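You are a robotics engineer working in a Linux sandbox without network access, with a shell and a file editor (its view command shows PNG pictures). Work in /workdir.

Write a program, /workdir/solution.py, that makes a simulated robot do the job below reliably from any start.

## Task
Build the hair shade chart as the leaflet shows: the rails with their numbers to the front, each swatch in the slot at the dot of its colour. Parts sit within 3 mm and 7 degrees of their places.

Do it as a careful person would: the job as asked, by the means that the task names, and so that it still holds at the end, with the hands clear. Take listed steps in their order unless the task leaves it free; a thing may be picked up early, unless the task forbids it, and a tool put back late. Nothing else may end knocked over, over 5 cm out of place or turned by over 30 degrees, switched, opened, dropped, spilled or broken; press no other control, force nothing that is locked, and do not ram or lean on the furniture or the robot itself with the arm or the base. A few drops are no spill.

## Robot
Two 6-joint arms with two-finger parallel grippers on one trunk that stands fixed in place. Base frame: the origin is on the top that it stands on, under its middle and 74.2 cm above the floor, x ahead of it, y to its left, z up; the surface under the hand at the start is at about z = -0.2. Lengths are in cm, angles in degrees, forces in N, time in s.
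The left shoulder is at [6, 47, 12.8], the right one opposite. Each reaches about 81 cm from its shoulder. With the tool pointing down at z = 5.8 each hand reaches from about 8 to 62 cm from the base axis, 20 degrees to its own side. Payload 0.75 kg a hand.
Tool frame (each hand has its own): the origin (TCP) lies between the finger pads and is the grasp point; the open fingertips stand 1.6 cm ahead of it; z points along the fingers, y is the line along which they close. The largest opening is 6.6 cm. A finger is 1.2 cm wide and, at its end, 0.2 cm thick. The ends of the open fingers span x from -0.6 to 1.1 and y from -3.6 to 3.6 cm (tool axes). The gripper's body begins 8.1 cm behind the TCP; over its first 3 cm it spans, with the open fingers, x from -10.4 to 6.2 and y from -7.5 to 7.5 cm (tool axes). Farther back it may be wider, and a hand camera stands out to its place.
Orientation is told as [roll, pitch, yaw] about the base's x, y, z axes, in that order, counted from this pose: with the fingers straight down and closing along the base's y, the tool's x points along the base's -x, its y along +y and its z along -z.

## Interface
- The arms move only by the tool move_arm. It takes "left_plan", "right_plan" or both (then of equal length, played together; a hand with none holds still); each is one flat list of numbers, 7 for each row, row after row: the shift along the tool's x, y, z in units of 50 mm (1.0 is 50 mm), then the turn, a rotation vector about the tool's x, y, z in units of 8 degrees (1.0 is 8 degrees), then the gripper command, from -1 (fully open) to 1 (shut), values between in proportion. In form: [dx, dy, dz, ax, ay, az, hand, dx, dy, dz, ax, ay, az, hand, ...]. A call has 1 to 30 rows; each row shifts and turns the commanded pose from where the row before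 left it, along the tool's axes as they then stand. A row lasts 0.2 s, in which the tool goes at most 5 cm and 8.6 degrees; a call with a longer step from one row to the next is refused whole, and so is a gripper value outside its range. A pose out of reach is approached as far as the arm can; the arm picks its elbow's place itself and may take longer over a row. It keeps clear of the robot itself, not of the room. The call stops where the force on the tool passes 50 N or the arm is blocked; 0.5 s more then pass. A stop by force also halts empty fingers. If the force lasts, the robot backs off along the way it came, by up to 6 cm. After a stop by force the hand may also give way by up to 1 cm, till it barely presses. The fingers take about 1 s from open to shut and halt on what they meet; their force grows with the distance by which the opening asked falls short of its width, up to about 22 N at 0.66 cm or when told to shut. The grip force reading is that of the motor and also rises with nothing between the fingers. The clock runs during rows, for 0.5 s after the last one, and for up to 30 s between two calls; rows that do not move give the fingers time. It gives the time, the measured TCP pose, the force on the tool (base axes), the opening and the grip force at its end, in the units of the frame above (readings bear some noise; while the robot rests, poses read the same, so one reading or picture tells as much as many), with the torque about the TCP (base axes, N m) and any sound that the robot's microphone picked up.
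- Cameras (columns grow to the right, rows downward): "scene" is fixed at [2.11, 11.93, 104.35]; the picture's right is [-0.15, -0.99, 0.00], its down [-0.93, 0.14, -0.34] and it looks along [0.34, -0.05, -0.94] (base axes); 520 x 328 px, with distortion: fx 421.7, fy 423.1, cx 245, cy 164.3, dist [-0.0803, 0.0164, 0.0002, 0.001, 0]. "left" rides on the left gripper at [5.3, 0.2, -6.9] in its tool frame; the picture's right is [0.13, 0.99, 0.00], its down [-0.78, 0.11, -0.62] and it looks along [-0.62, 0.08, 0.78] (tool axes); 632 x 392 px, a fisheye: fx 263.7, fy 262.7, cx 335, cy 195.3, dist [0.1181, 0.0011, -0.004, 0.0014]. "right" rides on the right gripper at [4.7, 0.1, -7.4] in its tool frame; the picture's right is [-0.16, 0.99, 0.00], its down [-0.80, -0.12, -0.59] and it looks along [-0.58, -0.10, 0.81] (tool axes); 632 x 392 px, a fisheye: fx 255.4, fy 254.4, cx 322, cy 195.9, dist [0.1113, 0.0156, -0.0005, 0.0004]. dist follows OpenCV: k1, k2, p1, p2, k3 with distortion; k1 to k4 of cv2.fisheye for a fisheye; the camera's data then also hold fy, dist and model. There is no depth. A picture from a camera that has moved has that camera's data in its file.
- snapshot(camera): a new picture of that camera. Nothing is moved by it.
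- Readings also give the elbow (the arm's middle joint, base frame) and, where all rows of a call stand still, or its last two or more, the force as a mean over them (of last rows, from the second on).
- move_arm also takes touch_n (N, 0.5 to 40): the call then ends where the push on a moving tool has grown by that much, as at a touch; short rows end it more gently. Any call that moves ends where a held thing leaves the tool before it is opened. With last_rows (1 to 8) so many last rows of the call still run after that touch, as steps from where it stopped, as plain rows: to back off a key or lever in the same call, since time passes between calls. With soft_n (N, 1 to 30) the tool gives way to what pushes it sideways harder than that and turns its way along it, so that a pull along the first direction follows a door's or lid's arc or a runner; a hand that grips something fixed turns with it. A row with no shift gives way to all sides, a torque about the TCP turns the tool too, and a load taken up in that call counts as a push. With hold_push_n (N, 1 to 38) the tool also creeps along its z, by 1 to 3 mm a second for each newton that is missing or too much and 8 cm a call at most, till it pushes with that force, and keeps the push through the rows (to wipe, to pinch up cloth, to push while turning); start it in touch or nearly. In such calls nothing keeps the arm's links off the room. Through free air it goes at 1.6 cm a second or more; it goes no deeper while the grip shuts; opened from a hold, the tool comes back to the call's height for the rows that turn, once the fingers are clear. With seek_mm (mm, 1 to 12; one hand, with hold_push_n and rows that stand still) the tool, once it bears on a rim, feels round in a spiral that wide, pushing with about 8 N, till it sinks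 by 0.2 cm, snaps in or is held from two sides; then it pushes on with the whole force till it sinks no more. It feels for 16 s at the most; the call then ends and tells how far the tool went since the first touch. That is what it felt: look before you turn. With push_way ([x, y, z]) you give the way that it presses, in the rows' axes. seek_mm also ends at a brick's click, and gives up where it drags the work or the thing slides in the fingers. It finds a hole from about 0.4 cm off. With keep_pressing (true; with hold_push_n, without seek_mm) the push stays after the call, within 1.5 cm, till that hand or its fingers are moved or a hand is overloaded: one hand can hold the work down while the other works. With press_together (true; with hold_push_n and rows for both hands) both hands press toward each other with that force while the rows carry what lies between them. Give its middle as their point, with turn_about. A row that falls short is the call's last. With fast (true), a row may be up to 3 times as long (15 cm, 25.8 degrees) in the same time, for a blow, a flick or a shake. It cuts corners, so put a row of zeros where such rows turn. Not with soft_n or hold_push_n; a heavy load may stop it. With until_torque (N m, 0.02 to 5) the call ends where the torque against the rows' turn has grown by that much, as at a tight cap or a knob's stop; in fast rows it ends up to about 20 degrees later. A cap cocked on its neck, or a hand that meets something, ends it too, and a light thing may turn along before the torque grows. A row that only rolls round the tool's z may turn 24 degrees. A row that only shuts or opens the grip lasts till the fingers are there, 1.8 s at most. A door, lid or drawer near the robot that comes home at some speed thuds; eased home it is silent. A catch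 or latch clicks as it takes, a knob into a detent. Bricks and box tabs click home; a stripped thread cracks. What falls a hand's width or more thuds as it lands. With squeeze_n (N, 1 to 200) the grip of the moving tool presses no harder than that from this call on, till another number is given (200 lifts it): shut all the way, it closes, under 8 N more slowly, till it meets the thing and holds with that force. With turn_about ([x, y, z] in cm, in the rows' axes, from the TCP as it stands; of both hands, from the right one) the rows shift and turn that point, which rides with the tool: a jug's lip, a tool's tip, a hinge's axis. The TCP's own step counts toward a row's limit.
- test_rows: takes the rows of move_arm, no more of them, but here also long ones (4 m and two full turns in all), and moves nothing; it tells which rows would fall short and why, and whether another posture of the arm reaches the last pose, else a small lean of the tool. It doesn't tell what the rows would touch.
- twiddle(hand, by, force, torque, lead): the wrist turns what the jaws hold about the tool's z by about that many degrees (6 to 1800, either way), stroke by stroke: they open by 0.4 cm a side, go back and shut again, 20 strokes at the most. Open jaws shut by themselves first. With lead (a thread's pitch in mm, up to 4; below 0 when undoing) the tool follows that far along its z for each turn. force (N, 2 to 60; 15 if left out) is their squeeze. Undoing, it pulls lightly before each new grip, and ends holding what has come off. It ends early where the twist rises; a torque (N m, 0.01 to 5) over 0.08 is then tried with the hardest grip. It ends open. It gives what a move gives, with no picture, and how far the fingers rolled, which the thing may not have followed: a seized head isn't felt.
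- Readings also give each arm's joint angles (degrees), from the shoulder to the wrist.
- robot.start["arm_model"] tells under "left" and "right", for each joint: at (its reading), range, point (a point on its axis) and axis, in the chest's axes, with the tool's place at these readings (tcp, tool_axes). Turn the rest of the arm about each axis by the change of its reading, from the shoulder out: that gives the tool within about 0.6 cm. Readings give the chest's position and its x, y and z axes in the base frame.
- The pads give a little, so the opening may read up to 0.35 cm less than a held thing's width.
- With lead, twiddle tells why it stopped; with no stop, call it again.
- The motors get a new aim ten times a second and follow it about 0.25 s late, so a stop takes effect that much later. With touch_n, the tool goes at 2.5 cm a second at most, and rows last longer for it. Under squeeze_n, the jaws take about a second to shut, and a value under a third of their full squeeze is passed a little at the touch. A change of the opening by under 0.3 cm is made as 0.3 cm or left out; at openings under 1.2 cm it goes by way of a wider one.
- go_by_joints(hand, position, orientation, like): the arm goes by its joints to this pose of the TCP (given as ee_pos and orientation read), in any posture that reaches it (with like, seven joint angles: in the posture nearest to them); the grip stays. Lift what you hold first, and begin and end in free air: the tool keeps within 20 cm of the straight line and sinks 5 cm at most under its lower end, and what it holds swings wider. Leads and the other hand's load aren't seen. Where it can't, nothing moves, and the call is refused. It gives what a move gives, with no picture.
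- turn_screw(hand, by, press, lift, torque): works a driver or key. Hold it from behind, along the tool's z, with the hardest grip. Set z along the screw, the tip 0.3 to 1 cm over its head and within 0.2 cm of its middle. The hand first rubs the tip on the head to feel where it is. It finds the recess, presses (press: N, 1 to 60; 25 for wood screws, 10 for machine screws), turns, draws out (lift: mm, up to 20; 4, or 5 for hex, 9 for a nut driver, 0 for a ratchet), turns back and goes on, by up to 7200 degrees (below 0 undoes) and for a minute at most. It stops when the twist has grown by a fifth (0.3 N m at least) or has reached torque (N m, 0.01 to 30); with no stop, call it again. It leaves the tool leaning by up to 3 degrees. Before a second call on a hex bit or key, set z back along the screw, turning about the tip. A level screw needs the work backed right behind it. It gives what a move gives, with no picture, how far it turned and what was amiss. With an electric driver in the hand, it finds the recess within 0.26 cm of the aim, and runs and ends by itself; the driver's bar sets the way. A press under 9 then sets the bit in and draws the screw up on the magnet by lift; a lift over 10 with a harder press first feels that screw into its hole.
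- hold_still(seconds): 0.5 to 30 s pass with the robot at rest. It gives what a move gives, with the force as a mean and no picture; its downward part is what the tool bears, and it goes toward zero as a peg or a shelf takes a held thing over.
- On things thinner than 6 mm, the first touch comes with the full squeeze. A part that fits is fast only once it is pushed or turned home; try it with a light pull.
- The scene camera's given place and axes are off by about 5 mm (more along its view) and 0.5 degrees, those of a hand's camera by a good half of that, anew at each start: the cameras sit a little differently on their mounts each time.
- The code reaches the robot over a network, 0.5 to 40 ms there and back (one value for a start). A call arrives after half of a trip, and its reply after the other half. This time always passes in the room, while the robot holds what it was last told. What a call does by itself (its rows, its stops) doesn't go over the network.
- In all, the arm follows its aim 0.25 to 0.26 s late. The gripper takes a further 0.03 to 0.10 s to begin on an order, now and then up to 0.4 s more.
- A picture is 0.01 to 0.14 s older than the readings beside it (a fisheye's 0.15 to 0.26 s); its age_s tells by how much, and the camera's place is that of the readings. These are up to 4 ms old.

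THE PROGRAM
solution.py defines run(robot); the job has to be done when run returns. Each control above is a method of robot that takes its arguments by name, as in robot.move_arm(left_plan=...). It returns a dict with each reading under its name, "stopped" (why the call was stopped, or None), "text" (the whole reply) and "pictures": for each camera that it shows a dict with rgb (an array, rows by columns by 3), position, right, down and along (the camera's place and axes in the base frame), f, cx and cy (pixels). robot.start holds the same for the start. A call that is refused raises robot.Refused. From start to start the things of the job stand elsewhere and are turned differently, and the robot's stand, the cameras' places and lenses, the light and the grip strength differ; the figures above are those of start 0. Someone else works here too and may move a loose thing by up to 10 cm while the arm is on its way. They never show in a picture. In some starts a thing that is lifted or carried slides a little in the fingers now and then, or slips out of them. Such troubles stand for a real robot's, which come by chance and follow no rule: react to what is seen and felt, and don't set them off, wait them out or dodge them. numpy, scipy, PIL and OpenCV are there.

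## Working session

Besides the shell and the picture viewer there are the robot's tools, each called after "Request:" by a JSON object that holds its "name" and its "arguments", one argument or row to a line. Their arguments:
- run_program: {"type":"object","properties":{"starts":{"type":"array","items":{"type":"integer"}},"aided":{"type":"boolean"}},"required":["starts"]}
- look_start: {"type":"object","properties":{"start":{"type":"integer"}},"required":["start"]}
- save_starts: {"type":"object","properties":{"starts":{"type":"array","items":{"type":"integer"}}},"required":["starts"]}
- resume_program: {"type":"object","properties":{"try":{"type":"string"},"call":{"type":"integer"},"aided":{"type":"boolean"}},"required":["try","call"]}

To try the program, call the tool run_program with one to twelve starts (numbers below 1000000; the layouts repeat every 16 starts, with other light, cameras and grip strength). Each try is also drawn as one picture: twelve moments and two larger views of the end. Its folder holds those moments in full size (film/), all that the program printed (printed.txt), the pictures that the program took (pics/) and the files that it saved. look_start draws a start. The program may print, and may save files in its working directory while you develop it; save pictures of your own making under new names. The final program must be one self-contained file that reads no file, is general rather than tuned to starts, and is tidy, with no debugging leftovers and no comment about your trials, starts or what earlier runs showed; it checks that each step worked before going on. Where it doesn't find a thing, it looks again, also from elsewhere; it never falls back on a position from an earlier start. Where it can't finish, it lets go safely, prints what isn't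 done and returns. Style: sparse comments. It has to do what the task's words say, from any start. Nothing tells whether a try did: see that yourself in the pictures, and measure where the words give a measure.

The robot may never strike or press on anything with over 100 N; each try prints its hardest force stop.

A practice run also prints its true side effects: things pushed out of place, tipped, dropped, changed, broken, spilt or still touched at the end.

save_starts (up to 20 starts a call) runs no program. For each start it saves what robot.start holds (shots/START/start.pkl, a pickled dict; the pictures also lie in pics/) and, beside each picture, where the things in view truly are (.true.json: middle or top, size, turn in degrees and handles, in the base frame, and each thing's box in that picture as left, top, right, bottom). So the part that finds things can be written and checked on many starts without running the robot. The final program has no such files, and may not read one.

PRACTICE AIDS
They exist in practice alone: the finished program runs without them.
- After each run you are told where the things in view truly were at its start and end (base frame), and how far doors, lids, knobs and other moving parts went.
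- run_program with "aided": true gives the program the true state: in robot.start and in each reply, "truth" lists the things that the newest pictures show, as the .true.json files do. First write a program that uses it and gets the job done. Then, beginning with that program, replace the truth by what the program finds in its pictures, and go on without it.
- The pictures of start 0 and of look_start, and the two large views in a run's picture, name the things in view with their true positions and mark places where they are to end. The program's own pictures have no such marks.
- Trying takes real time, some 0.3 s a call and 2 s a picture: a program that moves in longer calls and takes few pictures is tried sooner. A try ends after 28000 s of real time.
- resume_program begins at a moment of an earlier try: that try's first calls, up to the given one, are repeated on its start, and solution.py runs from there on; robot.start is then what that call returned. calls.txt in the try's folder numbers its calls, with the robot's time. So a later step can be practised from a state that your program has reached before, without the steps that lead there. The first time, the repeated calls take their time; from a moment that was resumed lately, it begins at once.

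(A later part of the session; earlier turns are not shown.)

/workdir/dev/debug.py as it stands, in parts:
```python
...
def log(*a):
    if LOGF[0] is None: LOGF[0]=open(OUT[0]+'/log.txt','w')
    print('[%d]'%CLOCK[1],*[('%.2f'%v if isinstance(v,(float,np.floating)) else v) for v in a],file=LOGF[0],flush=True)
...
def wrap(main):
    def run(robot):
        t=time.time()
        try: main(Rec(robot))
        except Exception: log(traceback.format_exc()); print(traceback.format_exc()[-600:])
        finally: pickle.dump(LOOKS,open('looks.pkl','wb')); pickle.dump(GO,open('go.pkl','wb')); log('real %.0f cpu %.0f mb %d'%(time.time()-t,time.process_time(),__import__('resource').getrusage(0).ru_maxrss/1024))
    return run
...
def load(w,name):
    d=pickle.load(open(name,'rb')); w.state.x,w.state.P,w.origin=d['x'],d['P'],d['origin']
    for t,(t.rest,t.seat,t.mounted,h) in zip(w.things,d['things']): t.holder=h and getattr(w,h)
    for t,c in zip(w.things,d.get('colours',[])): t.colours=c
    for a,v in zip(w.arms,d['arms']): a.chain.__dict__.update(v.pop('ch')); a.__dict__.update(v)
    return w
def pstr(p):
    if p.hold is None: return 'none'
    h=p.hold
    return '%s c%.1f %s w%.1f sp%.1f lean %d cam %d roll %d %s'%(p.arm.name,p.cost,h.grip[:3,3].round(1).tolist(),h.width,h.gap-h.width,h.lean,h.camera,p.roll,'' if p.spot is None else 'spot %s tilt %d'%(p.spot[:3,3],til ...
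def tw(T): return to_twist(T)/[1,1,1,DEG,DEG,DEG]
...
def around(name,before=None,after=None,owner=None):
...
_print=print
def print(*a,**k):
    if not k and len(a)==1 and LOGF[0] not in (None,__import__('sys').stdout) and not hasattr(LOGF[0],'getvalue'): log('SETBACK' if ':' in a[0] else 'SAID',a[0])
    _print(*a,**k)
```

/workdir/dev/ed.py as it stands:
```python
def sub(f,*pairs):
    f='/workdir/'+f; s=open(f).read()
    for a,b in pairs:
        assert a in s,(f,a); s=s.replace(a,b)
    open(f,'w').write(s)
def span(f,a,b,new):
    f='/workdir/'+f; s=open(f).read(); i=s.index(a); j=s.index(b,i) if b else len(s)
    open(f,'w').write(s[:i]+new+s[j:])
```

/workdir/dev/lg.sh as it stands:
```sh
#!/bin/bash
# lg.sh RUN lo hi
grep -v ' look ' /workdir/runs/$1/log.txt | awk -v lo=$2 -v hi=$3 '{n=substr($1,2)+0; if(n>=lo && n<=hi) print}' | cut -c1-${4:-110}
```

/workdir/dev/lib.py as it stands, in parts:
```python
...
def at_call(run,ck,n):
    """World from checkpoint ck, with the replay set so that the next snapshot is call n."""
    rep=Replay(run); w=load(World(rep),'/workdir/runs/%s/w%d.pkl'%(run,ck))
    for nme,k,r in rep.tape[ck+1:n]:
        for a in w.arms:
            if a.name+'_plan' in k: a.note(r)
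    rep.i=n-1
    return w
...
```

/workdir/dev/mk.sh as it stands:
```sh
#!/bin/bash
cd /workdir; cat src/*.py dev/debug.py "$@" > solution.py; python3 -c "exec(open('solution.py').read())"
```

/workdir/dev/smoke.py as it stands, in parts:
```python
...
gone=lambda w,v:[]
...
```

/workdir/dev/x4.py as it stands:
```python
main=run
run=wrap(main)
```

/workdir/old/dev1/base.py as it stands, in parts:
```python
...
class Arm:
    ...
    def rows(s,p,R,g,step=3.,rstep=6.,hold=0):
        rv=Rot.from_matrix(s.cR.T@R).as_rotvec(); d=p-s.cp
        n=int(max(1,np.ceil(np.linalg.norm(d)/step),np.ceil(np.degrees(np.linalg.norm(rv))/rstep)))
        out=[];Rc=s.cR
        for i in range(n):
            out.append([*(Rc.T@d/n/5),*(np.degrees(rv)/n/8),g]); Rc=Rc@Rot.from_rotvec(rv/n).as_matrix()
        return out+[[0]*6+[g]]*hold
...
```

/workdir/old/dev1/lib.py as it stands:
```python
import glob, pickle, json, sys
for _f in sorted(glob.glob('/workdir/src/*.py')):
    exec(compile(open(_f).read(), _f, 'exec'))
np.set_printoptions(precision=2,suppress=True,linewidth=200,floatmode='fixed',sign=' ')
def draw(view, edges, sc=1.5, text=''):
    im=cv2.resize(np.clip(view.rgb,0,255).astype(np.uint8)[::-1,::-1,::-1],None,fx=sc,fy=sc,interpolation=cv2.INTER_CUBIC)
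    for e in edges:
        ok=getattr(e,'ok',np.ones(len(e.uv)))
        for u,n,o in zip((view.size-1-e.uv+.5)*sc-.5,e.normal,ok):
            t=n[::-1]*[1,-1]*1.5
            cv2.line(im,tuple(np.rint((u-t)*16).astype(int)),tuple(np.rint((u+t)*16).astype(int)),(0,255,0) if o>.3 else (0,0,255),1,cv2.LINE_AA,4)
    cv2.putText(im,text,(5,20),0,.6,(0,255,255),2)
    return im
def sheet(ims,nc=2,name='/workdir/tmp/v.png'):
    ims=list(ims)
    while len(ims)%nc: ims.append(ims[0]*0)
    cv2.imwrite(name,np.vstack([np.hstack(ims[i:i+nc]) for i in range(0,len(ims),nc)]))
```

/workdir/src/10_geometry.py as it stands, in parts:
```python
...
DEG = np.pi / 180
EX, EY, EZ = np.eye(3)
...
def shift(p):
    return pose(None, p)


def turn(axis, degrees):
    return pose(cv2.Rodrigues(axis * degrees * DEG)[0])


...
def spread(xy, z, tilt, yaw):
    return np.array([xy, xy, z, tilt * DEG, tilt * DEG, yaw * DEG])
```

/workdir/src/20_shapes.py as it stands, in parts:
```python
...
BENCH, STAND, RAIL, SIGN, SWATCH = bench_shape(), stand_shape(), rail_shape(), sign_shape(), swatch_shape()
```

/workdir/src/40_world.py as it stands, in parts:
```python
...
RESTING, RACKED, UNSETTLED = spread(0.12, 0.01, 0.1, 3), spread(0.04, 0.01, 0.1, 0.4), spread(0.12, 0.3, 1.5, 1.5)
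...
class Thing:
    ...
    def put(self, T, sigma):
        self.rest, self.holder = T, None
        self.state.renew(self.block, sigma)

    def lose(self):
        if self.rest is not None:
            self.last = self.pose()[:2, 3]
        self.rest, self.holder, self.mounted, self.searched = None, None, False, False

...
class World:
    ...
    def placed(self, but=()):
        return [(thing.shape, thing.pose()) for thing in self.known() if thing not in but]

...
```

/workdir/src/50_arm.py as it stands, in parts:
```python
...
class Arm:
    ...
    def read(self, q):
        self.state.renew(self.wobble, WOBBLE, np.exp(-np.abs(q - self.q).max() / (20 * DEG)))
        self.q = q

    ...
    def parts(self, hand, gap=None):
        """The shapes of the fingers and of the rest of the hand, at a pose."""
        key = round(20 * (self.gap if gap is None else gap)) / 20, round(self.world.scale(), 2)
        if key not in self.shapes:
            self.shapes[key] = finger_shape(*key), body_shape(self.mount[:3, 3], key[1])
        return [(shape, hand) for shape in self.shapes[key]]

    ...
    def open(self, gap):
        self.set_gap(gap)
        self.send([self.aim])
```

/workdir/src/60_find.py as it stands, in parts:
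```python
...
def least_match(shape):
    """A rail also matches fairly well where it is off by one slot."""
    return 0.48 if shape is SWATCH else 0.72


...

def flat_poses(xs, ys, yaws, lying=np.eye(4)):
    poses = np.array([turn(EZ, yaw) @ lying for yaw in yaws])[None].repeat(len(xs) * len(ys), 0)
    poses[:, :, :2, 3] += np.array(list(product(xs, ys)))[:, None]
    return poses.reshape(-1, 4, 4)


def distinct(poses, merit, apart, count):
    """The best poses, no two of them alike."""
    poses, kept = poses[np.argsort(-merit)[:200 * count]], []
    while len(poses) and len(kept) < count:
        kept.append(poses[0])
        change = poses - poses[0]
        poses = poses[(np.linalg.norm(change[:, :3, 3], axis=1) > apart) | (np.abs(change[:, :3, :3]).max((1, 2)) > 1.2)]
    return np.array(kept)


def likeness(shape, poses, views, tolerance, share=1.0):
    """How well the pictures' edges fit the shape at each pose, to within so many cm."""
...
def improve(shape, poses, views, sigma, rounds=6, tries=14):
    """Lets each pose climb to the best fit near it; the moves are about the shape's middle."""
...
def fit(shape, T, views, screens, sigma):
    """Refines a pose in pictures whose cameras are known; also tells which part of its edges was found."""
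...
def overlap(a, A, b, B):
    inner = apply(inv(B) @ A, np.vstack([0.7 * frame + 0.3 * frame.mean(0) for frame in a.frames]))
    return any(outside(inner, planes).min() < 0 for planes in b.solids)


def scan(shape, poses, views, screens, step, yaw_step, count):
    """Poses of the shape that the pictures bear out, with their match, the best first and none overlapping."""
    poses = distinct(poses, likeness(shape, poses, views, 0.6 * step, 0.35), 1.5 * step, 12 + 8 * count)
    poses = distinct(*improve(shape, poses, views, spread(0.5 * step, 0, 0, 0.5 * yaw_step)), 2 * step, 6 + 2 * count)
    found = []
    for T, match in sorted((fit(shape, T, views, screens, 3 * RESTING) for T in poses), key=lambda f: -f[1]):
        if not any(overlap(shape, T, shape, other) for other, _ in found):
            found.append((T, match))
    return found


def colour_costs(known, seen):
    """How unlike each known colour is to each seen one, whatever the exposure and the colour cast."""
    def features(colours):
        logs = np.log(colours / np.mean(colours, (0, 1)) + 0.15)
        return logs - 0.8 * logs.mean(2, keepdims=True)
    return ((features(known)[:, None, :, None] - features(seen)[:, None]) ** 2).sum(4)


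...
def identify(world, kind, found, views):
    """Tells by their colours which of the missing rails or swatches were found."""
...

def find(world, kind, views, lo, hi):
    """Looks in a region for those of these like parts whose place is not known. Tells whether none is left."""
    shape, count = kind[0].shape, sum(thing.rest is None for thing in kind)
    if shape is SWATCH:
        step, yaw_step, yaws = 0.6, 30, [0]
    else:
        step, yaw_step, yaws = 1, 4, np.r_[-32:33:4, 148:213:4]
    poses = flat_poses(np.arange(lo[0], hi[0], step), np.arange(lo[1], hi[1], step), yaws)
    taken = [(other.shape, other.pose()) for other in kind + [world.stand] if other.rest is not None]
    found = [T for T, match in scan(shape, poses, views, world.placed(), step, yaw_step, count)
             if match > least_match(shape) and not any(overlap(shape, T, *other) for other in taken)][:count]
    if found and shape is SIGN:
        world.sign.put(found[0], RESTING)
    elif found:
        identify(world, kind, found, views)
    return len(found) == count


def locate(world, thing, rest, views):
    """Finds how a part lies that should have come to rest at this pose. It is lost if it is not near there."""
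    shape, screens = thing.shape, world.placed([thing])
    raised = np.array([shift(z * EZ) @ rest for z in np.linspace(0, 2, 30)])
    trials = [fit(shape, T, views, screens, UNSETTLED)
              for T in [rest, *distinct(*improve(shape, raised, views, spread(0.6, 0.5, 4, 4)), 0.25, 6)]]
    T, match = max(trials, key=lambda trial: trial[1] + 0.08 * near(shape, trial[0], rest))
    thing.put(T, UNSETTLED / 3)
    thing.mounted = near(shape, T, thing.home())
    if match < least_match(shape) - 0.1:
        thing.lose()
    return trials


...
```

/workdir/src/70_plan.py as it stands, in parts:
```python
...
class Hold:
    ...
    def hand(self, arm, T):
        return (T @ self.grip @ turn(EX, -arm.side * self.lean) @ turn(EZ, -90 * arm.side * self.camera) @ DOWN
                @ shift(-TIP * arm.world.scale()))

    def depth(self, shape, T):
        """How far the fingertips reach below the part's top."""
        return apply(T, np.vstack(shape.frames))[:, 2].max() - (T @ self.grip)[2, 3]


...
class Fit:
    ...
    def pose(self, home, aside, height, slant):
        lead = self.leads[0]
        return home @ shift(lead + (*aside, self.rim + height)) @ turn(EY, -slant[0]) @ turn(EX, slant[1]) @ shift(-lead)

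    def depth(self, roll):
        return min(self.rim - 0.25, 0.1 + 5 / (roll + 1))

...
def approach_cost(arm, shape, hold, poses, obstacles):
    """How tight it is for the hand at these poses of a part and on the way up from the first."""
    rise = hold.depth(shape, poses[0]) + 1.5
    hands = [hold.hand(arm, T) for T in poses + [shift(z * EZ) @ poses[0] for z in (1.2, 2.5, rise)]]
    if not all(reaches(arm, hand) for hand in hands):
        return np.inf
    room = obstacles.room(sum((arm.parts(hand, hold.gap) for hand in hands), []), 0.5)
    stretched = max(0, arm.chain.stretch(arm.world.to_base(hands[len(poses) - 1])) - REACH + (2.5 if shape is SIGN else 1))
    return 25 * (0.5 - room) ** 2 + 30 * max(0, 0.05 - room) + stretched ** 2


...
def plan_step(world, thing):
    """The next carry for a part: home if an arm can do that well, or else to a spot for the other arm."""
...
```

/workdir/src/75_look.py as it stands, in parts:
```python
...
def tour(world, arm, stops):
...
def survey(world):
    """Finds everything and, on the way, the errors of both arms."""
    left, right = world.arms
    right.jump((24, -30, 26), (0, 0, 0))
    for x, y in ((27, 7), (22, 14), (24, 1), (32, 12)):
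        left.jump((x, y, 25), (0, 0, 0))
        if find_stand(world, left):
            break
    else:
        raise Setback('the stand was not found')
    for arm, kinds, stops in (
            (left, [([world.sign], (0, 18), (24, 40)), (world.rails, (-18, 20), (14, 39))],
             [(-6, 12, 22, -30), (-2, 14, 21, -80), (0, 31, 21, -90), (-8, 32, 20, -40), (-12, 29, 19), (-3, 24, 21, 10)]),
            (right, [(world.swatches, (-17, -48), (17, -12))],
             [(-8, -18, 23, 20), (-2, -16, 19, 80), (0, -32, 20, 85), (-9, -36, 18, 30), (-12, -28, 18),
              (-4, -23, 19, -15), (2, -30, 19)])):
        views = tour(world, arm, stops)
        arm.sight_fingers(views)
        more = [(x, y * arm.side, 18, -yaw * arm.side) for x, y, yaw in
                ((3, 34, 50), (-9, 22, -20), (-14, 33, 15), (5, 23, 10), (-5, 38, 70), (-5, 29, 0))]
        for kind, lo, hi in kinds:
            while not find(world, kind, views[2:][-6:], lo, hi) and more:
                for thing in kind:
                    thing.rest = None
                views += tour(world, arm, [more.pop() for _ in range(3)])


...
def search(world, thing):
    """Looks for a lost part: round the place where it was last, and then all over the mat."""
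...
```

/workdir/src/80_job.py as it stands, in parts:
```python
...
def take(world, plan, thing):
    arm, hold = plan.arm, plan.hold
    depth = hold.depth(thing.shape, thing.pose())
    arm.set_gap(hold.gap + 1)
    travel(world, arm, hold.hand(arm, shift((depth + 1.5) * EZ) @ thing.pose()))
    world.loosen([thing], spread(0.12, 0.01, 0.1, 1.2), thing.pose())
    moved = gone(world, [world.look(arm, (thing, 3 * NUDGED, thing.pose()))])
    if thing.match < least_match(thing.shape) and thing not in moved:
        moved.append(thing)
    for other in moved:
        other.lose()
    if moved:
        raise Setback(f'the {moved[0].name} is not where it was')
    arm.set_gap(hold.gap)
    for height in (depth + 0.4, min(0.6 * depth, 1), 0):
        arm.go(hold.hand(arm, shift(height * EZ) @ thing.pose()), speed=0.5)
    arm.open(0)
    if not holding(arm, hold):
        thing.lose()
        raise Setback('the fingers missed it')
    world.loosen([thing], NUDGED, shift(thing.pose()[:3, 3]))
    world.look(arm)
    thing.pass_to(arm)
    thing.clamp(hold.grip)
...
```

View /workdir/runs/019_start110/film.png

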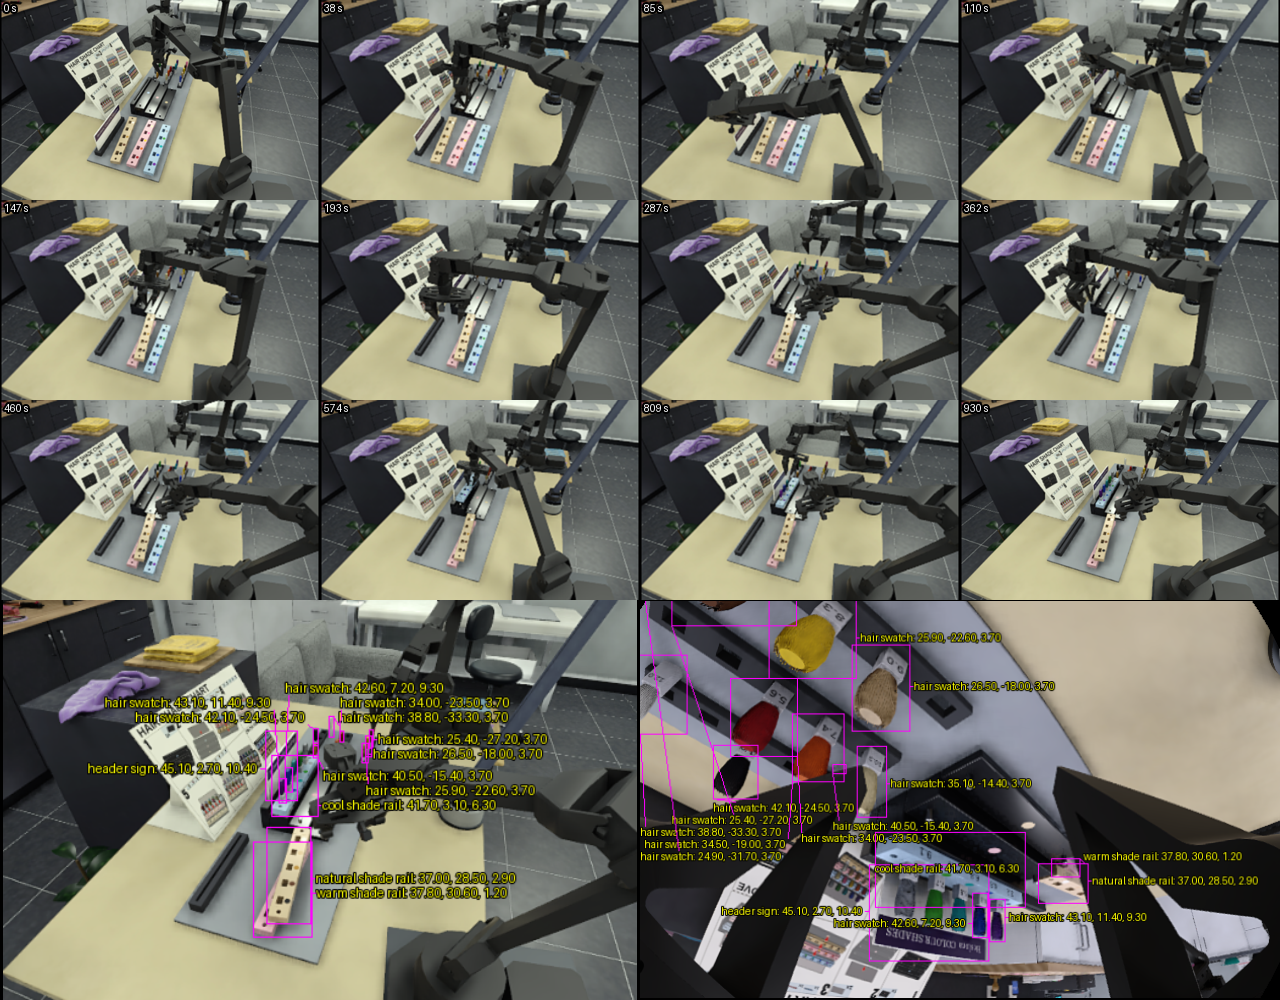

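```bash
cd /workdir && export OMP_NUM_THREADS=1; bash dev/lg.sh 019_start110 73 260 130 | grep -v ' go ' | head -50; echo; bash dev/lg.sh 019_start112 125 180 130| head -50; cat dev/t13.py; python3 dev/t13.py 019
```

```text
[73] SETBACK natural rail: stopped in row 17 (left hand): the held thing left the tool; the commanded pose is now the measured one
[73] SEARCH natural rail [-1.83 20.38]
[136] FOUND False
[136] SEARCH warm rail [-2.47 28.12]
[200] FOUND False
[200] ===== cool rail left c0.7 [-1.1, 0.0, 0.8] w1.7 sp0.8 lean 0 cam 1 roll 6 
[211] watch 1.59 0.96 [ 0.01  0.02  0.08 -0.19 -0.21 -0.44]
[212] REPLY move_arm stopped in row 6 (left hand): the held thing left the tool; the commanded pose is now the measured one stoppe
[214] SETBACK cool rail: stopped in row 6 (left hand): the held thing left the tool; the commanded pose is now the measured one
[214] SEARCH cool rail [-9.82 29.10]
[225] FOUND [-9.80 29.13 -0.01  0.05  0.23  0.03]
[225] ===== cool rail left c0.7 [-1.1, 0.0, 0.8] w1.7 sp0.8 lean 0 cam 1 roll 6 
[234] watch 1.59 0.98 [ 0.01  0.04  0.02  0.24 -0.43 -0.06]
[235]   air  [-0.10  0.01  1.14] [-0.20 -0.03  2.50] [-4.8, 5.7, -3.6]
[236] watch 1.59 0.97 [ 0.00  0.04 -0.16  0.31 -0.12  0.06]
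[237]   air  [ 0.03 -0.06  0.56] [-0.08 -0.09  1.71] [5.4, -7.4, 0.1]
[238]   push [ 0.01 -0.04 -0.58] [-0.05 -0.07  0.54] [3.3, -3.9, 0.9] [-0.01, 0.07, -0.02]
[239] watch 1.59 0.97 [ 0.00  0.04 -0.17  0.17 -0.21  0.02]
[240]   push [-0.02  0.02 -0.81] [-0.04  0.02 -0.79] [2.8, -6.5, -0.7] [0.02, 0.01, -0.04]
[241] watch 1.59 0.98 [ 0.00  0.04 -0.18  0.46 -0.11  0.00]
[241] IN
[245] placed cool HOME 0.88 [-0.01  0.04 -0.03 -0.07  0.13 -0.19] alt 0.48 [-0.19  0.37  0.50] st [ 0.03 -0.00  0.18]
[245] ===== blue swatch right c4.7 [0.0, 0.0, 2.1] w1.2 sp1.0 lean 10 cam 1 roll 0 spot [-11.50  -2.00   0.00] tilt 0
[257] watch 1.11 0.73 [-0.04  0.01  0.03 -0.54 -0.08  0.12]
[259] watch 1.11 0.55 [-0.05  0.02  0.02 -0.45  0.18  0.13]

[126]   go [ 0.12 -0.09  0.28] [0.8, -0.2, -2.4]
[128] placed warm HOME 0.91 [ 0.01  0.03 -0.00 -0.03 -0.32  0.14] alt 0.50 [ 0.06  0.09  0.23] st [ 0.05  0.02 -0.12]
[128] ===== cool rail left c1.7 [-1.1, 0.0, 0.8] w1.7 sp0.8 lean 0 cam 1 roll 6 
[131]   go [-0.20  0.00 -0.08] [0.4, -0.8, 1.1]
[132]   go [ 0.06  0.01  0.07] [0.3, -0.6, 1.9]
[133]   go [ 0.07 -0.05  0.01] [0.4, -0.7, 1.4]
[136]   go [-0.05  0.09 -0.23] [0.6, -0.5, -3.2]
[137] watch 1.58 0.96 [ 0.02  0.08  0.01  0.21 -0.31  0.10]
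[138] REPLY move_arm stopped in row 8 (left hand): the held thing left the tool; the commanded pose is now the measured one stoppe
[140]   go [-0.00  0.18 -0.13] [0.5, 0.1, -2.5]
[140] SETBACK cool rail: stopped in row 8 (left hand): the held thing left the tool; the commanded pose is now the measured one
[140] SEARCH cool rail [-9.40 28.63]
[151] FOUND [-10.59  29.19  -0.03  -0.07  -0.03  -0.27]
[151] ===== cool rail left c1.9 [-1.1, 0.0, 0.8] w1.7 sp0.8 lean 0 cam 1 roll 6 
[154]   go [ 0.05 -0.16  0.05] [1.2, 0.1, 2.4]
[155]   go [ 0.02  0.02 -0.07] [1.5, -0.2, 1.8]
[156]   go [-0.01 -0.04  0.05] [0.8, -1.2, 1.3]
[159]   go [-0.06  0.19 -0.20] [0.1, 0.5, -4.8]
[160] watch 1.58 0.96 [ 0.02  0.01  0.06  0.38 -0.35 -0.04]
[161]   air  [-0.29 -0.17  1.25] [-0.28 -0.20  2.46] [-2.4, 3.5, -1.3]
[162] watch 1.58 0.96 [ 0.02  0.01  0.06  0.38 -0.36 -0.05]
[163]   air  [ 0.10 -0.06  0.65] [-0.11 -0.10  1.84] [-1.0, -1.1, -1.6]
[164]   air  [-0.06  0.08  0.17] [-0.25  0.04  1.42] [-0.2, 0.0, -0.7]
[165]   push [ 0.06 -0.01 -0.46] [ 0.02 -0.04  0.68] [-0.6, -1.1, 0.5] [0.01, 0.08, -0.08]
[166] watch 1.58 0.96 [ 0.02  0.01  0.06  0.37 -0.35 -0.09]
[167]   push [ 0.03 -0.06 -0.24] [ 0.29 -0.06 -0.37] [1.6, -2.3, -1.5] [0.02, 0.02, -0.05]
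[168] watch 1.58 0.96 [ 0.02  0.03  0.06  2.45 -0.34 -0.10]
[168] OUT
[169]   air  [ 0.07  0.11  1.45] [ 0.10  0.08  2.66] [-3.6, 3.8, -1.8]
[171] watch 1.58 0.96 [ 0.02  0.02  0.06  2.42 -0.30 -0.09]
[172]   air  [ 0.00 -0.10  0.65] [-0.16 -0.13  1.78] [0.7, 0.4, 0.4]
[173]   air  [ 0.04  0.04  0.35] [-0.08  0.01  1.58] [0.2, -1.1, 0.3]
[175]   push [-0.01  0.00 -0.58] [-0.22 -0.02  0.55] [1.6, -0.1, 0.3] [-0.02, 0.02, 0.01]
[176] watch 1.58 0.96 [ 0.02  0.03  0.06  2.41 -0.31 -0.12]
[177]   push [ 0.05  0.07 -0.94] [-0.02  0.07 -0.84] [3.6, -5.0, -1.2] [0.0, 0.05, -0.03]
[179] watch 1.58 0.96 [ 0.02  0.02  0.06  2.43 -0.16 -0.13]
[179] IN
# slides in the fingers without a push
import sys,glob,re,numpy as np
np.set_printoptions(precision=2,suppress=True,linewidth=200)
for d in sorted(glob.glob('/workdir/runs/%s*'%sys.argv[1])):
    last=None
    for l in open(d+'/log.txt'):
        w=l.split()
        if len(w)<2: continue
        if w[1]=='=====': last=np.zeros(6); name=w[2]; first=True
        elif w[1]=='push': last=None
        elif w[1]=='watch':
            v=np.array(re.findall(r'-?\d+\.\d+',l[l.index('[',2):])[:6],float)
            if last is not None and ((np.abs(v-last)>([.15,.35,.3,2.5,4,9] if first else [.1,.15,.15,1.5,2,9])).any() or float(w[3])<.3): print(d[-7:],name,first,w[0],w[3],v-last)
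            last=v; first=False
tart104 header False [46] 0.79 [-0.01 -0.34 -0.03  0.22  0.21 -0.22]
tart105 header False [46] 0.83 [ 0.02  0.07 -0.29 -1.91 -0.36 -0.28]
tart105 purple False [156] 0.60 [ 0.01  0.16 -0.14 -0.73  0.   -0.13]
tart106 header False [46] 0.84 [ 0.   -0.16 -0.05 -0.08  0.12  0.02]
tart106 red False [250] 0.68 [-0.   -0.08  0.02 -1.68 -0.48 -0.13]
tart107 natural False [79] 0.90 [-0.01  0.   -0.18  0.08  0.3   0.15]
tart107 cool False [129] 0.97 [ 0.    0.01 -0.04  3.13 -0.04  0.07]
tart107 teal False [238] 0.88 [-0.01 -0.03 -0.19  0.08  0.21  0.11]
tart107 red False [299] 0.64 [ 0.01  0.01 -0.3  -3.   -0.08  0.08]
tart107 black True [401] 0.64 [-0.03  0.12 -0.1  -1.78  4.17  0.63]
tart108 header False [53] 0.92 [ 0.02  0.06 -0.61 -0.84 -1.05 -0.05]
tart108 red False [261] 0.63 [ 0.01 -0.01 -0.3  -0.65 -0.3  -0.27]
tart110 header False [46] 0.65 [-0.01 -0.15 -0.36  1.59  0.17 -0.38]
tart110 cool False [236] 0.97 [-0.01  0.   -0.18  0.07  0.31  0.12]
tart110 green False [361] 0.78 [ 0.   -0.31  0.05  3.77  0.32  0.02]
tart111 header False [46] 0.90 [ 0.    0.21 -0.08 -1.24 -0.05 -0.16]
tart112 header False [46] 0.84 [ 0.03  0.23 -0.01 -0.42 -0.9  -0.06]
tart112 orange True [353] 0.69 [ 0.01  0.03  0.31 -0.76 -0.52 -0.18]
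tart112 brown False [538] 0.75 [ 0.02  0.02 -0.07  2.23 -0.11 -0.06]
```

```bash
cd /workdir && grep -h '=====' runs/01[5-9]*/log.txt | grep rail | awk '{print $7,$8,$9,$10,$12,$13,$14,$15}' | sort | uniq -c | sort -rn | head -20; grep -l 'left the tool' runs/*/log.txt; grep -B12 'REPLY.*left the tool' runs/018_start108/log.txt | cut -c1-140
```

```text
    100 [-1.1, 0.0, 0.8] w1.7 lean 0 cam 1
      5 [-1.1, -0.1, 0.9] w1.7 lean 6 cam 1
      5 [-1.06 0.00 0.85] w1.7 lean 0 cam 1
      2 [-1.1, 0.0, 0.8] w1.7 lean 0 cam -1
      1 [-1.1, 4.4, 0.8] w1.7 lean 0 cam 1
runs/010_start3/log.txt
runs/018_start108/log.txt
runs/019_start110/log.txt
runs/019_start112/log.txt
[109] watch 1.57 0.92 [ 0.01  0.02 -0.31 -2.77 -0.20  0.18]
[109] IN
[111]   go [ 0.01  0.08  0.01] [-1.5, 1.5, -1.6]
[112] look left stand 0.99
[113] look right stand 0.78
[113] placed warm HOME 0.92 [-0.06 -0.02 -0.01 -0.01 -0.07  0.15] alt 0.41 [-0.73  1.07  1.65] st [ 0.05  0.04 -0.12]
[113] ===== cool rail left c0.7 [-1.1, 0.0, 0.8] w1.7 sp0.8 lean 0 cam 1 roll 6 
[115] look left stand 0.45 bench 0.46/43
[116]   go [ 0.18 -0.10 -0.08] [0.2, -0.5, 1.1]
[117]   go [ 0.01  0.11 -0.13] [0.7, 0.1, 2.2]
[118]   go [-0.03  0.04  0.14] [1.3, 0.0, 2.0]
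[120] look left stand 0.38 bench 0.23/23
[121] REPLY move_arm stopped in row 10 (left hand): the held thing left the tool; the commanded pose is now the measured one stopped in row 
```

```bash
cd /workdir && export OMP_NUM_THREADS=1; grep -h '=====' runs/01[7-9]*/log.txt | grep swatch | awk '{print $5,$9,$11,$13,$15,$17}' | sort | uniq -c | sort -rn | head -20;  grep -h '=====' runs/019*/log.txt | grep header | cut -c1-100; python3 dev/t13.py 018;  python3 dev/t13.py 017; cat dev/hist.py
```

```text
    116 right 2.1] sp1.0 10 1 0
     42 right 2.1] sp1.0 10 1 3
     24 right 4.6] sp1.0 10 1 7
     19 right 2.1] sp1.0 18 1 0
     12 left 4.6] sp1.0 10 1 7
     11 right 2.1] sp0.6 10 1 5
     10 right 2.1] sp1.0 25 1 0
      8 right 4.6] sp1.0 10 1 0
      7 right 4.6] sp1.0 10 1 9
      7 right 4.6] sp0.6 25 1 9
      7 right 4.6] sp0.6 10 1 9
      6 right 2.1] sp1.0 10 1 5
      5 right 2.1] sp1.0 18 1 3
      5 right 2.1] sp0.6 10 1 9
      5 right 2.1] sp0.6 10 1 0
      4 right 4.6] sp0.6 10 1 7
      4 right 4.6] sp0.6 0 1 9
      4 right 2.1] sp0.6 18 1 5
      4 right 2.1] sp0.6 10 1 7
      4 left 2.1] sp1.0 10 1 0
[31] ===== header sign left c1.3 [0.0, 0.0, 8.7] w0.5 sp2.0 lean 32 cam 1 roll 0 
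[31] ===== header sign left c1.0 [0.0, 0.0, 8.7] w0.5 sp2.0 lean 25 cam 1 roll 0 
[31] ===== header sign left c0.8 [0.0, 0.0, 8.7] w0.5 sp2.0 lean 25 cam 1 roll 0 
[31] ===== header sign left c1.9 [0.0, 0.0, 8.7] w0.5 sp2.0 lean 40 cam 1 roll 0 
[37] ===== header sign left c0.8 [0.0, 0.0, 8.7] w0.5 sp2.0 lean 25 cam 1 roll 0 
[31] ===== header sign left c1.8 [0.0, 0.0, 8.7] w0.5 sp2.0 lean 40 cam 1 roll 0 
[31] ===== header sign left c1.3 [0.0, 0.0, 8.7] w0.5 sp2.0 lean 25 cam 1 roll 0 
[31] ===== header sign left c-0.2 [0.0, 0.0, 8.7] w0.5 sp2.0 lean 10 cam 1 roll 0 
tart100 header True [44] 0.84 [ 0.01  0.56  0.12 -0.27 -0.27 -0.51]
tart101 yellow False [350] 0.66 [ 0.01 -0.08 -0.05 -2.53 -0.71 -0.22]
tart102 header False [47] 0.85 [ 0.   -0.02 -0.07  2.11  0.37  0.11]
tart103 black True [388] 0.82 [-0.05 -0.14 -0.19 -0.5   4.25  0.7 ]
tart104 header False [47] 0.88 [ 0.01 -0.29 -0.17 -0.68 -1.5   0.13]
tart105 header True [44] 0.86 [ 0.02 -0.02 -0.53 -2.35  0.44 -0.42]
tart105 header False [47] 0.88 [-0.02 -0.18  0.35  2.58 -0.19  0.25]
tart105 purple False [150] 0.71 [-0.01 -0.05 -0.01 -3.96  0.26 -0.1 ]
tart106 header True [44] 0.81 [ 0.01  0.36  0.17 -0.7   0.25 -0.19]
tart106 header False [57] 0.83 [-0.01 -0.03  0.16  1.33  0.38 -0.03]
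tart107 header True [44] 0.84 [-0.01  0.47  0.03 -0.98 -0.16 -0.25]
tart107 header False [47] 0.88 [ 0.01 -0.25 -0.05 -0.05  0.07  0.1 ]
tart107 natural False [282] 0.61 [-0.01  0.01  0.02  1.67  0.24  0.26]
tart107 teal False [687] 0.81 [ 0.02 -0.06  0.07  0.21 -2.2  -0.13]
tart108 header False [48] 0.93 [-0.03  0.28  0.09  0.15  0.58 -0.07]
tart108 warm False [101] 0.93 [ 0.    0.   -0.3   0.09  0.28 -0.06]
tart108 black False [440] 0.60 [-0.01 -0.13 -0.19  1.31 -0.09 -0.16]
tart109 header True [44] 0.91 [ 0.03  0.36 -0.06 -2.08  0.19 -0.27]
tart109 header False [47] 0.80 [-0.02 -0.11  0.21  1.62 -0.02 -0.14]
tart109 black True [450] 0.62 [-0.   -0.19 -0.09  2.71 -0.02 -0.06]
tart110 header True [44] 0.93 [ 0.06  0.51 -0.17 -1.66 -1.7   0.22]
tart110 header False [47] 0.86 [-0.02 -0.33 -0.01 -1.29  0.67 -0.3 ]
tart111 header False [63] 0.90 [ 0.    0.38  0.06 -0.22 -0.12  0.11]
tart111 header False [84] 0.88 [ 0.    0.16 -0.04 -0.56  0.34  0.2 ]
start10 header False [62] 0.78 [ 0.    0.24  0.06  0.2   0.85 -0.19]
start11 header True [44] 0.87 [-0.02  0.59 -0.11 -0.81 -0.26 -0.09]
start11 header False [47] 0.84 [ 0.01 -0.49 -0.06  0.52  0.21 -0.11]
start11 header True [83] 0.79 [-0.   -0.4  -0.27  0.94  0.91 -0.06]
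_start2 header True [44] 0.86 [ 0.01  0.59 -0.12 -1.01  0.52 -0.47]
_start2 header False [68] 0.75 [-0.02  0.06  0.44  2.83 -0.46  0.29]
_start4 header True [43] 0.83 [ 0.01 -0.59 -0.09 -0.08  0.18 -0.36]
_start4 header False [48] 0.94 [-0.02  0.47  0.1  -0.33  0.03  0.16]
_start4 header True [83] 0.87 [-0.01  0.4  -0.3  -0.5   0.41 -0.41]
_start9 header False [47] 0.88 [ 0.01 -0.12 -0.3  -1.64  0.05  0.15]
_start9 yellow False [309] 0.58 [ 0.    0.01 -0.09 -1.63 -0.39 -0.03]
# hist.py RUN nameprefix : changes of a thing's true pose
exec(open('/workdir/dev/lib.py').read())
t=read_tape(sys.argv[1]); lo=int(sys.argv[3]) if len(sys.argv)>3 else 0; hi=int(sys.argv[4]) if len(sys.argv)>4 else 9999
last=None
for i,(n,k,r) in enumerate(t):
    for x in r.get('truth') or []:
        if x['name'].startswith(sys.argv[2]) and lo<=i<=hi:
            v=np.r_[x['centre'],x['yaw']/10,x['tilt']/10]
            if last is None or np.abs(v-last).max()>.15: print(i,n,x['centre'],x['yaw'],x['tilt']); last=v
```

Request:
{"name": "save_starts", "arguments": {
  "starts": [200,201,202,203,204,205,206,207,208,209,210,211,212,213,214,215,216,217,218,219]
}}

```text
shots/200: start.pkl, pics/000_scene.true.json, pics/000_right.true.json, pics/000_left.true.json
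shots/201: start.pkl, pics/000_scene.true.json, pics/000_right.true.json, pics/000_left.true.json
shots/202: start.pkl, pics/000_scene.true.json, pics/000_right.true.json, pics/000_left.true.json
shots/203: start.pkl, pics/000_scene.true.json, pics/000_right.true.json, pics/000_left.true.json
shots/204: start.pkl, pics/000_scene.true.json, pics/000_right.true.json, pics/000_left.true.json
shots/205: start.pkl, pics/000_scene.true.json, pics/000_right.true.json, pics/000_left.true.json
shots/206: start.pkl, pics/000_scene.true.json, pics/000_right.true.json, pics/000_left.true.json
shots/207: start.pkl, pics/000_scene.true.json, pics/000_right.true.json, pics/000_left.true.json
shots/208: start.pkl, pics/000_scene.true.json, pics/000_right.true.json, pics/000_left.true.json
shots/209: start.pkl, pics/000_scene.true.json, pics/000_right.true.json, pics/000_left.true.json
shots/210: start.pkl, pics/000_scene.true.json, pics/000_right.true.json, pics/000_left.true.json
shots/211: start.pkl, pics/000_scene.true.json, pics/000_right.true.json, pics/000_left.true.json
shots/212: start.pkl, pics/000_scene.true.json, pics/000_right.true.json, pics/000_left.true.json
shots/213: start.pkl, pics/000_scene.true.json, pics/000_right.true.json, pics/000_left.true.json
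shots/214: start.pkl, pics/000_scene.true.json, pics/000_right.true.json, pics/000_left.true.json
shots/215: start.pkl, pics/000_scene.true.json, pics/000_right.true.json, pics/000_left.true.json
shots/216: start.pkl, pics/000_scene.true.json, pics/000_right.true.json, pics/000_left.true.json
shots/217: start.pkl, pics/000_scene.true.json, pics/000_right.true.json, pics/000_left.true.json
shots/218: start.pkl, pics/000_scene.true.json, pics/000_right.true.json, pics/000_left.true.json
shots/219: start.pkl, pics/000_scene.true.json, pics/000_right.true.json, pics/000_left.true.json
```

```bash
cd /workdir && cat > dev/t21.py <<'EOF'
import json,glob,numpy as np
n=0;ys={}
for d in sorted(glob.glob('shots/*'),key=lambda s:int(s.split('/')[1])):
    seen={}
    for f in glob.glob(d+'/pics/*.true.json'):
        j=json.load(open(f))
        L=j if isinstance(j,list) else j.get('things',j)
        for x in L: seen[(x['name'],tuple(x.get('centre',x.get('top',[]))))]=x
    n+=1
    bad=[(x['name'],x.get('tilt'),x.get('centre')) for x in seen.values() if x.get('tilt',0)>3]
    if bad: print(d,bad)
    s=[x['yaw'] for x in seen.values() if x['name']=='header sign']
    if s:
        for x in seen.values(): ys.setdefault(x['name'],[]).append((x.get('yaw',0)-s[0]+90)%180-90)
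print(n,{k:(len(v),min(v),max(v)) for k,v in ys.items()})
print(x)
EOF
python3 dev/t21.py
```

```text
36 {'header sign': (36, 0.0, 0.0), 'natural shade rail': (36, -9.0, 10.0), 'hair swatch': (432, -26.0, 26.0), 'warm shade rail': (36, -9.0, 6.0), 'cool shade rail': (36, 0.0, 1.0)}
{'name': 'hair swatch', 'centre': [22.9, -17.4, 4.2], 'size': [2.5, 1.3, 7.0], 'yaw': -99.0, 'tilt': 0, 'foot_top_z': [0.8, 7.7], 'box': [21, -37, 104, 21]}
```

```bash
cd /workdir && export OMP_NUM_THREADS=1 && cat > tmp/e.py <<'EOF'
exec(open('/workdir/dev/ed.py').read())
sub('src/60_find.py',
('''def distinct(poses, merit, apart, count):''','''def fallen_poses(shape, poses, ground):
    """These flat poses, raised and tilted till the shape lies on the things of the ground with its middle lowest."""
    def cells(P):
        return np.clip(4 * (P[..., :2] + 64), 0, 511).astype(np.int32)

    relief, fallen = np.zeros((512, 512), np.float32), []
    for P in sorted((apply(T, frame) for other, T in ground for frame in other.frames), key=lambda P: P[:, 2].max()):
        cv2.fillConvexPoly(relief, cv2.convexHull(cells(P)), P[:, 2].max())
    xs, ys = (np.linspace(0.15 - half, half - 0.15, int(3 * half) + 1) for half in shape.frames[0].max(0)[:2])
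    slopes = np.tan(np.arange(-40, 41, 10) * DEG), np.tan(np.arange(-28, 29, 2) * DEG)
    for flat in np.array_split(poses, len(poses) // 400 + 1):
        at = cells(np.array(list(product(xs, ys, [0], [1]))) @ flat.transpose(0, 2, 1))
        height = relief[at[..., 1], at[..., 0]].reshape(-1, 1, len(xs), len(ys))
        height = (height - np.outer(slopes[0], xs)[..., None]).max(2, keepdims=True)
        height = (height - np.outer(slopes[1], ys)).max(3).reshape(len(flat), -1)
        angles = np.arctan(np.array(list(product(*slopes)))[height.argmin(1)]) * (-1, 1)
        fallen.append(flat.copy())
        fallen[-1][:, :3, :3] = flat[:, :3, :3] @ Rotation.from_euler('yx', angles).as_matrix()
        fallen[-1][:, 2, 3] = height.min(1)
    return np.vstack(fallen)


def distinct(poses, merit, apart, count):'''),
('''def flat_poses(xs, ys, yaws, lying=np.eye(4)):
    poses = np.array([turn(EZ, yaw) @ lying for yaw in yaws])''','''def flat_poses(xs, ys, yaws):
    poses = np.array([turn(EZ, yaw) for yaw in yaws])'''))
span('src/60_find.py','def scan(','def colour_costs','''def scan(shape, poses, views, screens, sigma, count):
    """Poses within sigma of these that the pictures bear out, with their match, the best first and none overlapping."""
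    poses = distinct(poses, likeness(shape, poses, views, 1.2 * sigma[0], 0.35), 3 * sigma[0], 12 + 8 * count)
    poses = distinct(*improve(shape, poses, views, sigma), 4 * sigma[0], 6 + 2 * count)
    found = []
    for T, match in sorted((fit(shape, T, views, screens, sigma + RESTING) for T in poses), key=lambda f: -f[1]):
        if not any(overlap(shape, T, shape, other) for other, _ in found):
            found.append((T, match))
    return found


''')
span('src/60_find.py','def find(world','def locate','''def find(world, kind, views, lo, hi, ground=None):
    """Looks in a region, on the mat or on some ground, for the missing ones of these like parts. Tells if none is left."""
    shape, count = kind[0].shape, sum(thing.rest is None for thing in kind)
    if shape is SWATCH:
        step, yaw_step, yaws = 0.6, 30, [0]
    else:
        step, yaw_step, yaws = 1, 4, np.r_[-40:41:4, 140:221:4]
    poses = flat_poses(np.arange(lo[0], hi[0], step), np.arange(lo[1], hi[1], step), yaws)
    sigma = spread(step / 2, 0.02, 0.2, yaw_step / 2)
    if ground:
        poses, sigma = fallen_poses(shape, poses, ground), sigma + (0, 0, 0.4, 2 * DEG, 8 * DEG, 0)
    taken = [(other.shape, other.pose()) for other in kind + [world.stand] if other.rest is not None]
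    found = [T for T, match in scan(shape, poses, views, world.placed(), sigma, count)
             if match > least_match(shape) and not any(overlap(shape, T, *other) for other in taken)][:count]
    if found and shape is SIGN:
        world.sign.put(found[0], RESTING)
    elif found:
        identify(world, kind, found, views)
    return len(found) == count


''')
sub('src/75_look.py',('''        views = tour(world, arm, stops)
        for other in gone(world, views):
            other.lose()
        find(world, kind, views, focus - 14, focus + 14)
        if thing.rest is not None:
            return
''','''        views = tour(world, arm, stops)
        region, ground, moved = (focus - 14, focus + 14), world.placed(), gone(world, views)
        for doubted in ([], moved) if moved else ([],):
            for other in doubted:
                other.lose()
            if not find(world, kind, views, *region) and thing.shape is RAIL:
                find(world, kind, views, *region, ground)
            if thing.rest is not None:
                return
'''))
sub('src/70_plan.py',('''    def depth(self, shape, T):
        """How far the fingertips reach below the part's top."""
        return apply(T, np.vstack(shape.frames))[:, 2].max() - (T @ self.grip)[2, 3]
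''','''    def depth(self, shape):
        """How far the fingertips reach below the part's top."""
        return np.vstack(shape.frames)[:, 2].max() - self.grip[2, 3]
'''),
('''    rise = hold.depth(shape, poses[0]) + 1.5
    hands = [hold.hand(arm, T) for T in poses + [shift(z * EZ) @ poses[0] for z in (1.2, 2.5, rise)]]
''','''    hands = [hold.hand(arm, T) for T in poses + [poses[0] @ shift(z * EZ) for z in (1.2, 2.5, hold.depth(shape) + 1.5)]]
'''))
sub('src/80_job.py',('hold.depth(thing.shape, thing.pose())','hold.depth(thing.shape)'),
('shift((depth + 1.5) * EZ) @ thing.pose()','thing.pose() @ shift((depth + 1.5) * EZ)'),
('shift(height * EZ) @ thing.pose()), speed','thing.pose() @ shift(height * EZ)), speed'))
EOF
python3 tmp/e.py
cat > dev/x5.py <<'EOF'
# drops the carried parts at random rows of their way; only the first steps of the job
DROPS={}; ARMED=[None]; RNG=np.random.default_rng(int(time.time()*1000)%2**31); N_DROP={'rail':2,'sign':0,'swatch':0}
_insert=insert
def insert(w,p,t):
    if DROPS.get(t.name,0)<N_DROP[t.name.split()[-1]]: DROPS[t.name]=DROPS.get(t.name,0)+1; ARMED[0]=p
    _insert(w,p,t)
class Dropper:
    def __init__(s,r): s.r=r; s.start=r.start; s.Refused=r.Refused
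    def __getattr__(s,n): return getattr(s.r,n)
    def move_arm(s,**k):
        p=ARMED[0]
        if p is None: return s.r.move_arm(**k)
        ARMED[0]=None; key=p.arm.name+'_plan'; rows=np.array(k[key]).reshape(-1,7); n=int(RNG.uniform(.25,.9)*len(rows))
        log('DROP at row',n,'of',len(rows)); rows=rows[:n+1]; rows[-1,6]=1-(p.hold.width+.35)/3.3
        r=dict(s.r.move_arm(**{key:[float(v) for v in rows.ravel()]})); r['stopped']='injected'; r[p.arm.name+'_finger_gap']=0.0
        return r
def fill(w,row): pass
def inspect(w): pass
main=run
run=wrap(lambda r:main(Dropper(r)))
EOF
bash dev/mk.sh dev/x5.py && python3 dev/smoke.py dev/x4.py 008_start1 | tail -1
cat > dev/t22.py <<'EOF'
# t22.py RUN CALL name : replays a search
exec(open('/workdir/dev/lib.py').read())
run_,ck=sys.argv[1],int(sys.argv[2])
w=at_call(run_,ck,ck+1); os.chdir('/workdir/tmp/out')
l=[l for l in open('/workdir/runs/%s/log.txt'%run_) if l.startswith('[%d] SEARCH'%ck)][0]
t=[t for t in w.things if t.name in l][0]; t.last=np.array(l.split('[')[-1].strip(']\n').split(),float)
def _as(r,*a): _print('scan cpu %.0f'%time.process_time(),*['\n   %.2f %s'%(m,tw(T)) for T,m in r[:3]])
around('scan',None,_as); LOGF[0]=io.StringIO()
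around('gone',None,lambda r,*a:_print('gone',[t.name for t in r]))
n=[0]
def _bt(*a):
    n[0]+=1
    if n[0]>1: raise Done
around('tour',_bt)
try: search(w,t); _print('FOUND',tw(t.pose()),pstr(plan_step(w,t)))
except Done: _print('not found')
EOF
python3 dev/t22.py 019_start110 73
```

```text
The chart is complete.
gone ['warm rail']
scan cpu 8 
   0.84 [-9.71 29.04 -0.01  0.19 -0.59  0.07] 
   0.34 [-2.91 25.83  0.35 -0.89 -0.45  8.28]
scan cpu 15 
   0.84 [-3.02 25.86  1.79  0.03  0.50  8.16] 
   0.30 [  8.65  10.12  15.26 -38.09 -22.58 -19.57] 
   0.17 [  7.11  12.57  28.05  -3.98 -30.66  43.37]
FOUND [-3.02 25.86  1.79  0.03  0.50  8.16] left c-0.5 [-1.1, 0.0, 0.8] w1.7 sp0.8 lean 0 cam 1 roll 0 
```

```bash
cd /workdir && export OMP_NUM_THREADS=1 && cat > tmp/e.py <<'EOF'
exec(open('/workdir/dev/ed.py').read())
sub('src/60_find.py',('''        fallen.append(flat.copy())
        fallen[-1][:, :3, :3] = flat[:, :3, :3] @ Rotation.from_euler('yx', angles).as_matrix()
        fallen[-1][:, 2, 3] = height.min(1)
''','''        lying = flat.copy()
        lying[:, :3, :3], lying[:, 2, 3] = flat[:, :3, :3] @ Rotation.from_euler('yx', angles).as_matrix(), height.min(1)
        fallen.append(lying[lying[:, 2, 3] < 9])
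'''))
EOF
python3 tmp/e.py; bash dev/mk.sh dev/x5.py; python3 dev/t22.py 019_start110 73
```

```text
gone ['warm rail']
scan cpu 7 
   0.84 [-9.71 29.04 -0.01  0.19 -0.59  0.07] 
   0.34 [-2.91 25.83  0.35 -0.89 -0.45  8.28]
scan cpu 15 
   0.93 [-9.68 29.05 -0.01  0.09 -0.94  0.04] 
   0.84 [-3.02 25.86  1.79  0.02  0.53  8.16] 
   0.33 [ 12.97   7.70   5.31   8.16  40.89  20.26]
FOUND [-3.02 25.86  1.79  0.02  0.53  8.16] left c-0.5 [-1.1, 0.0, 0.8] w1.7 sp0.8 lean 0 cam 1 roll 0 
```

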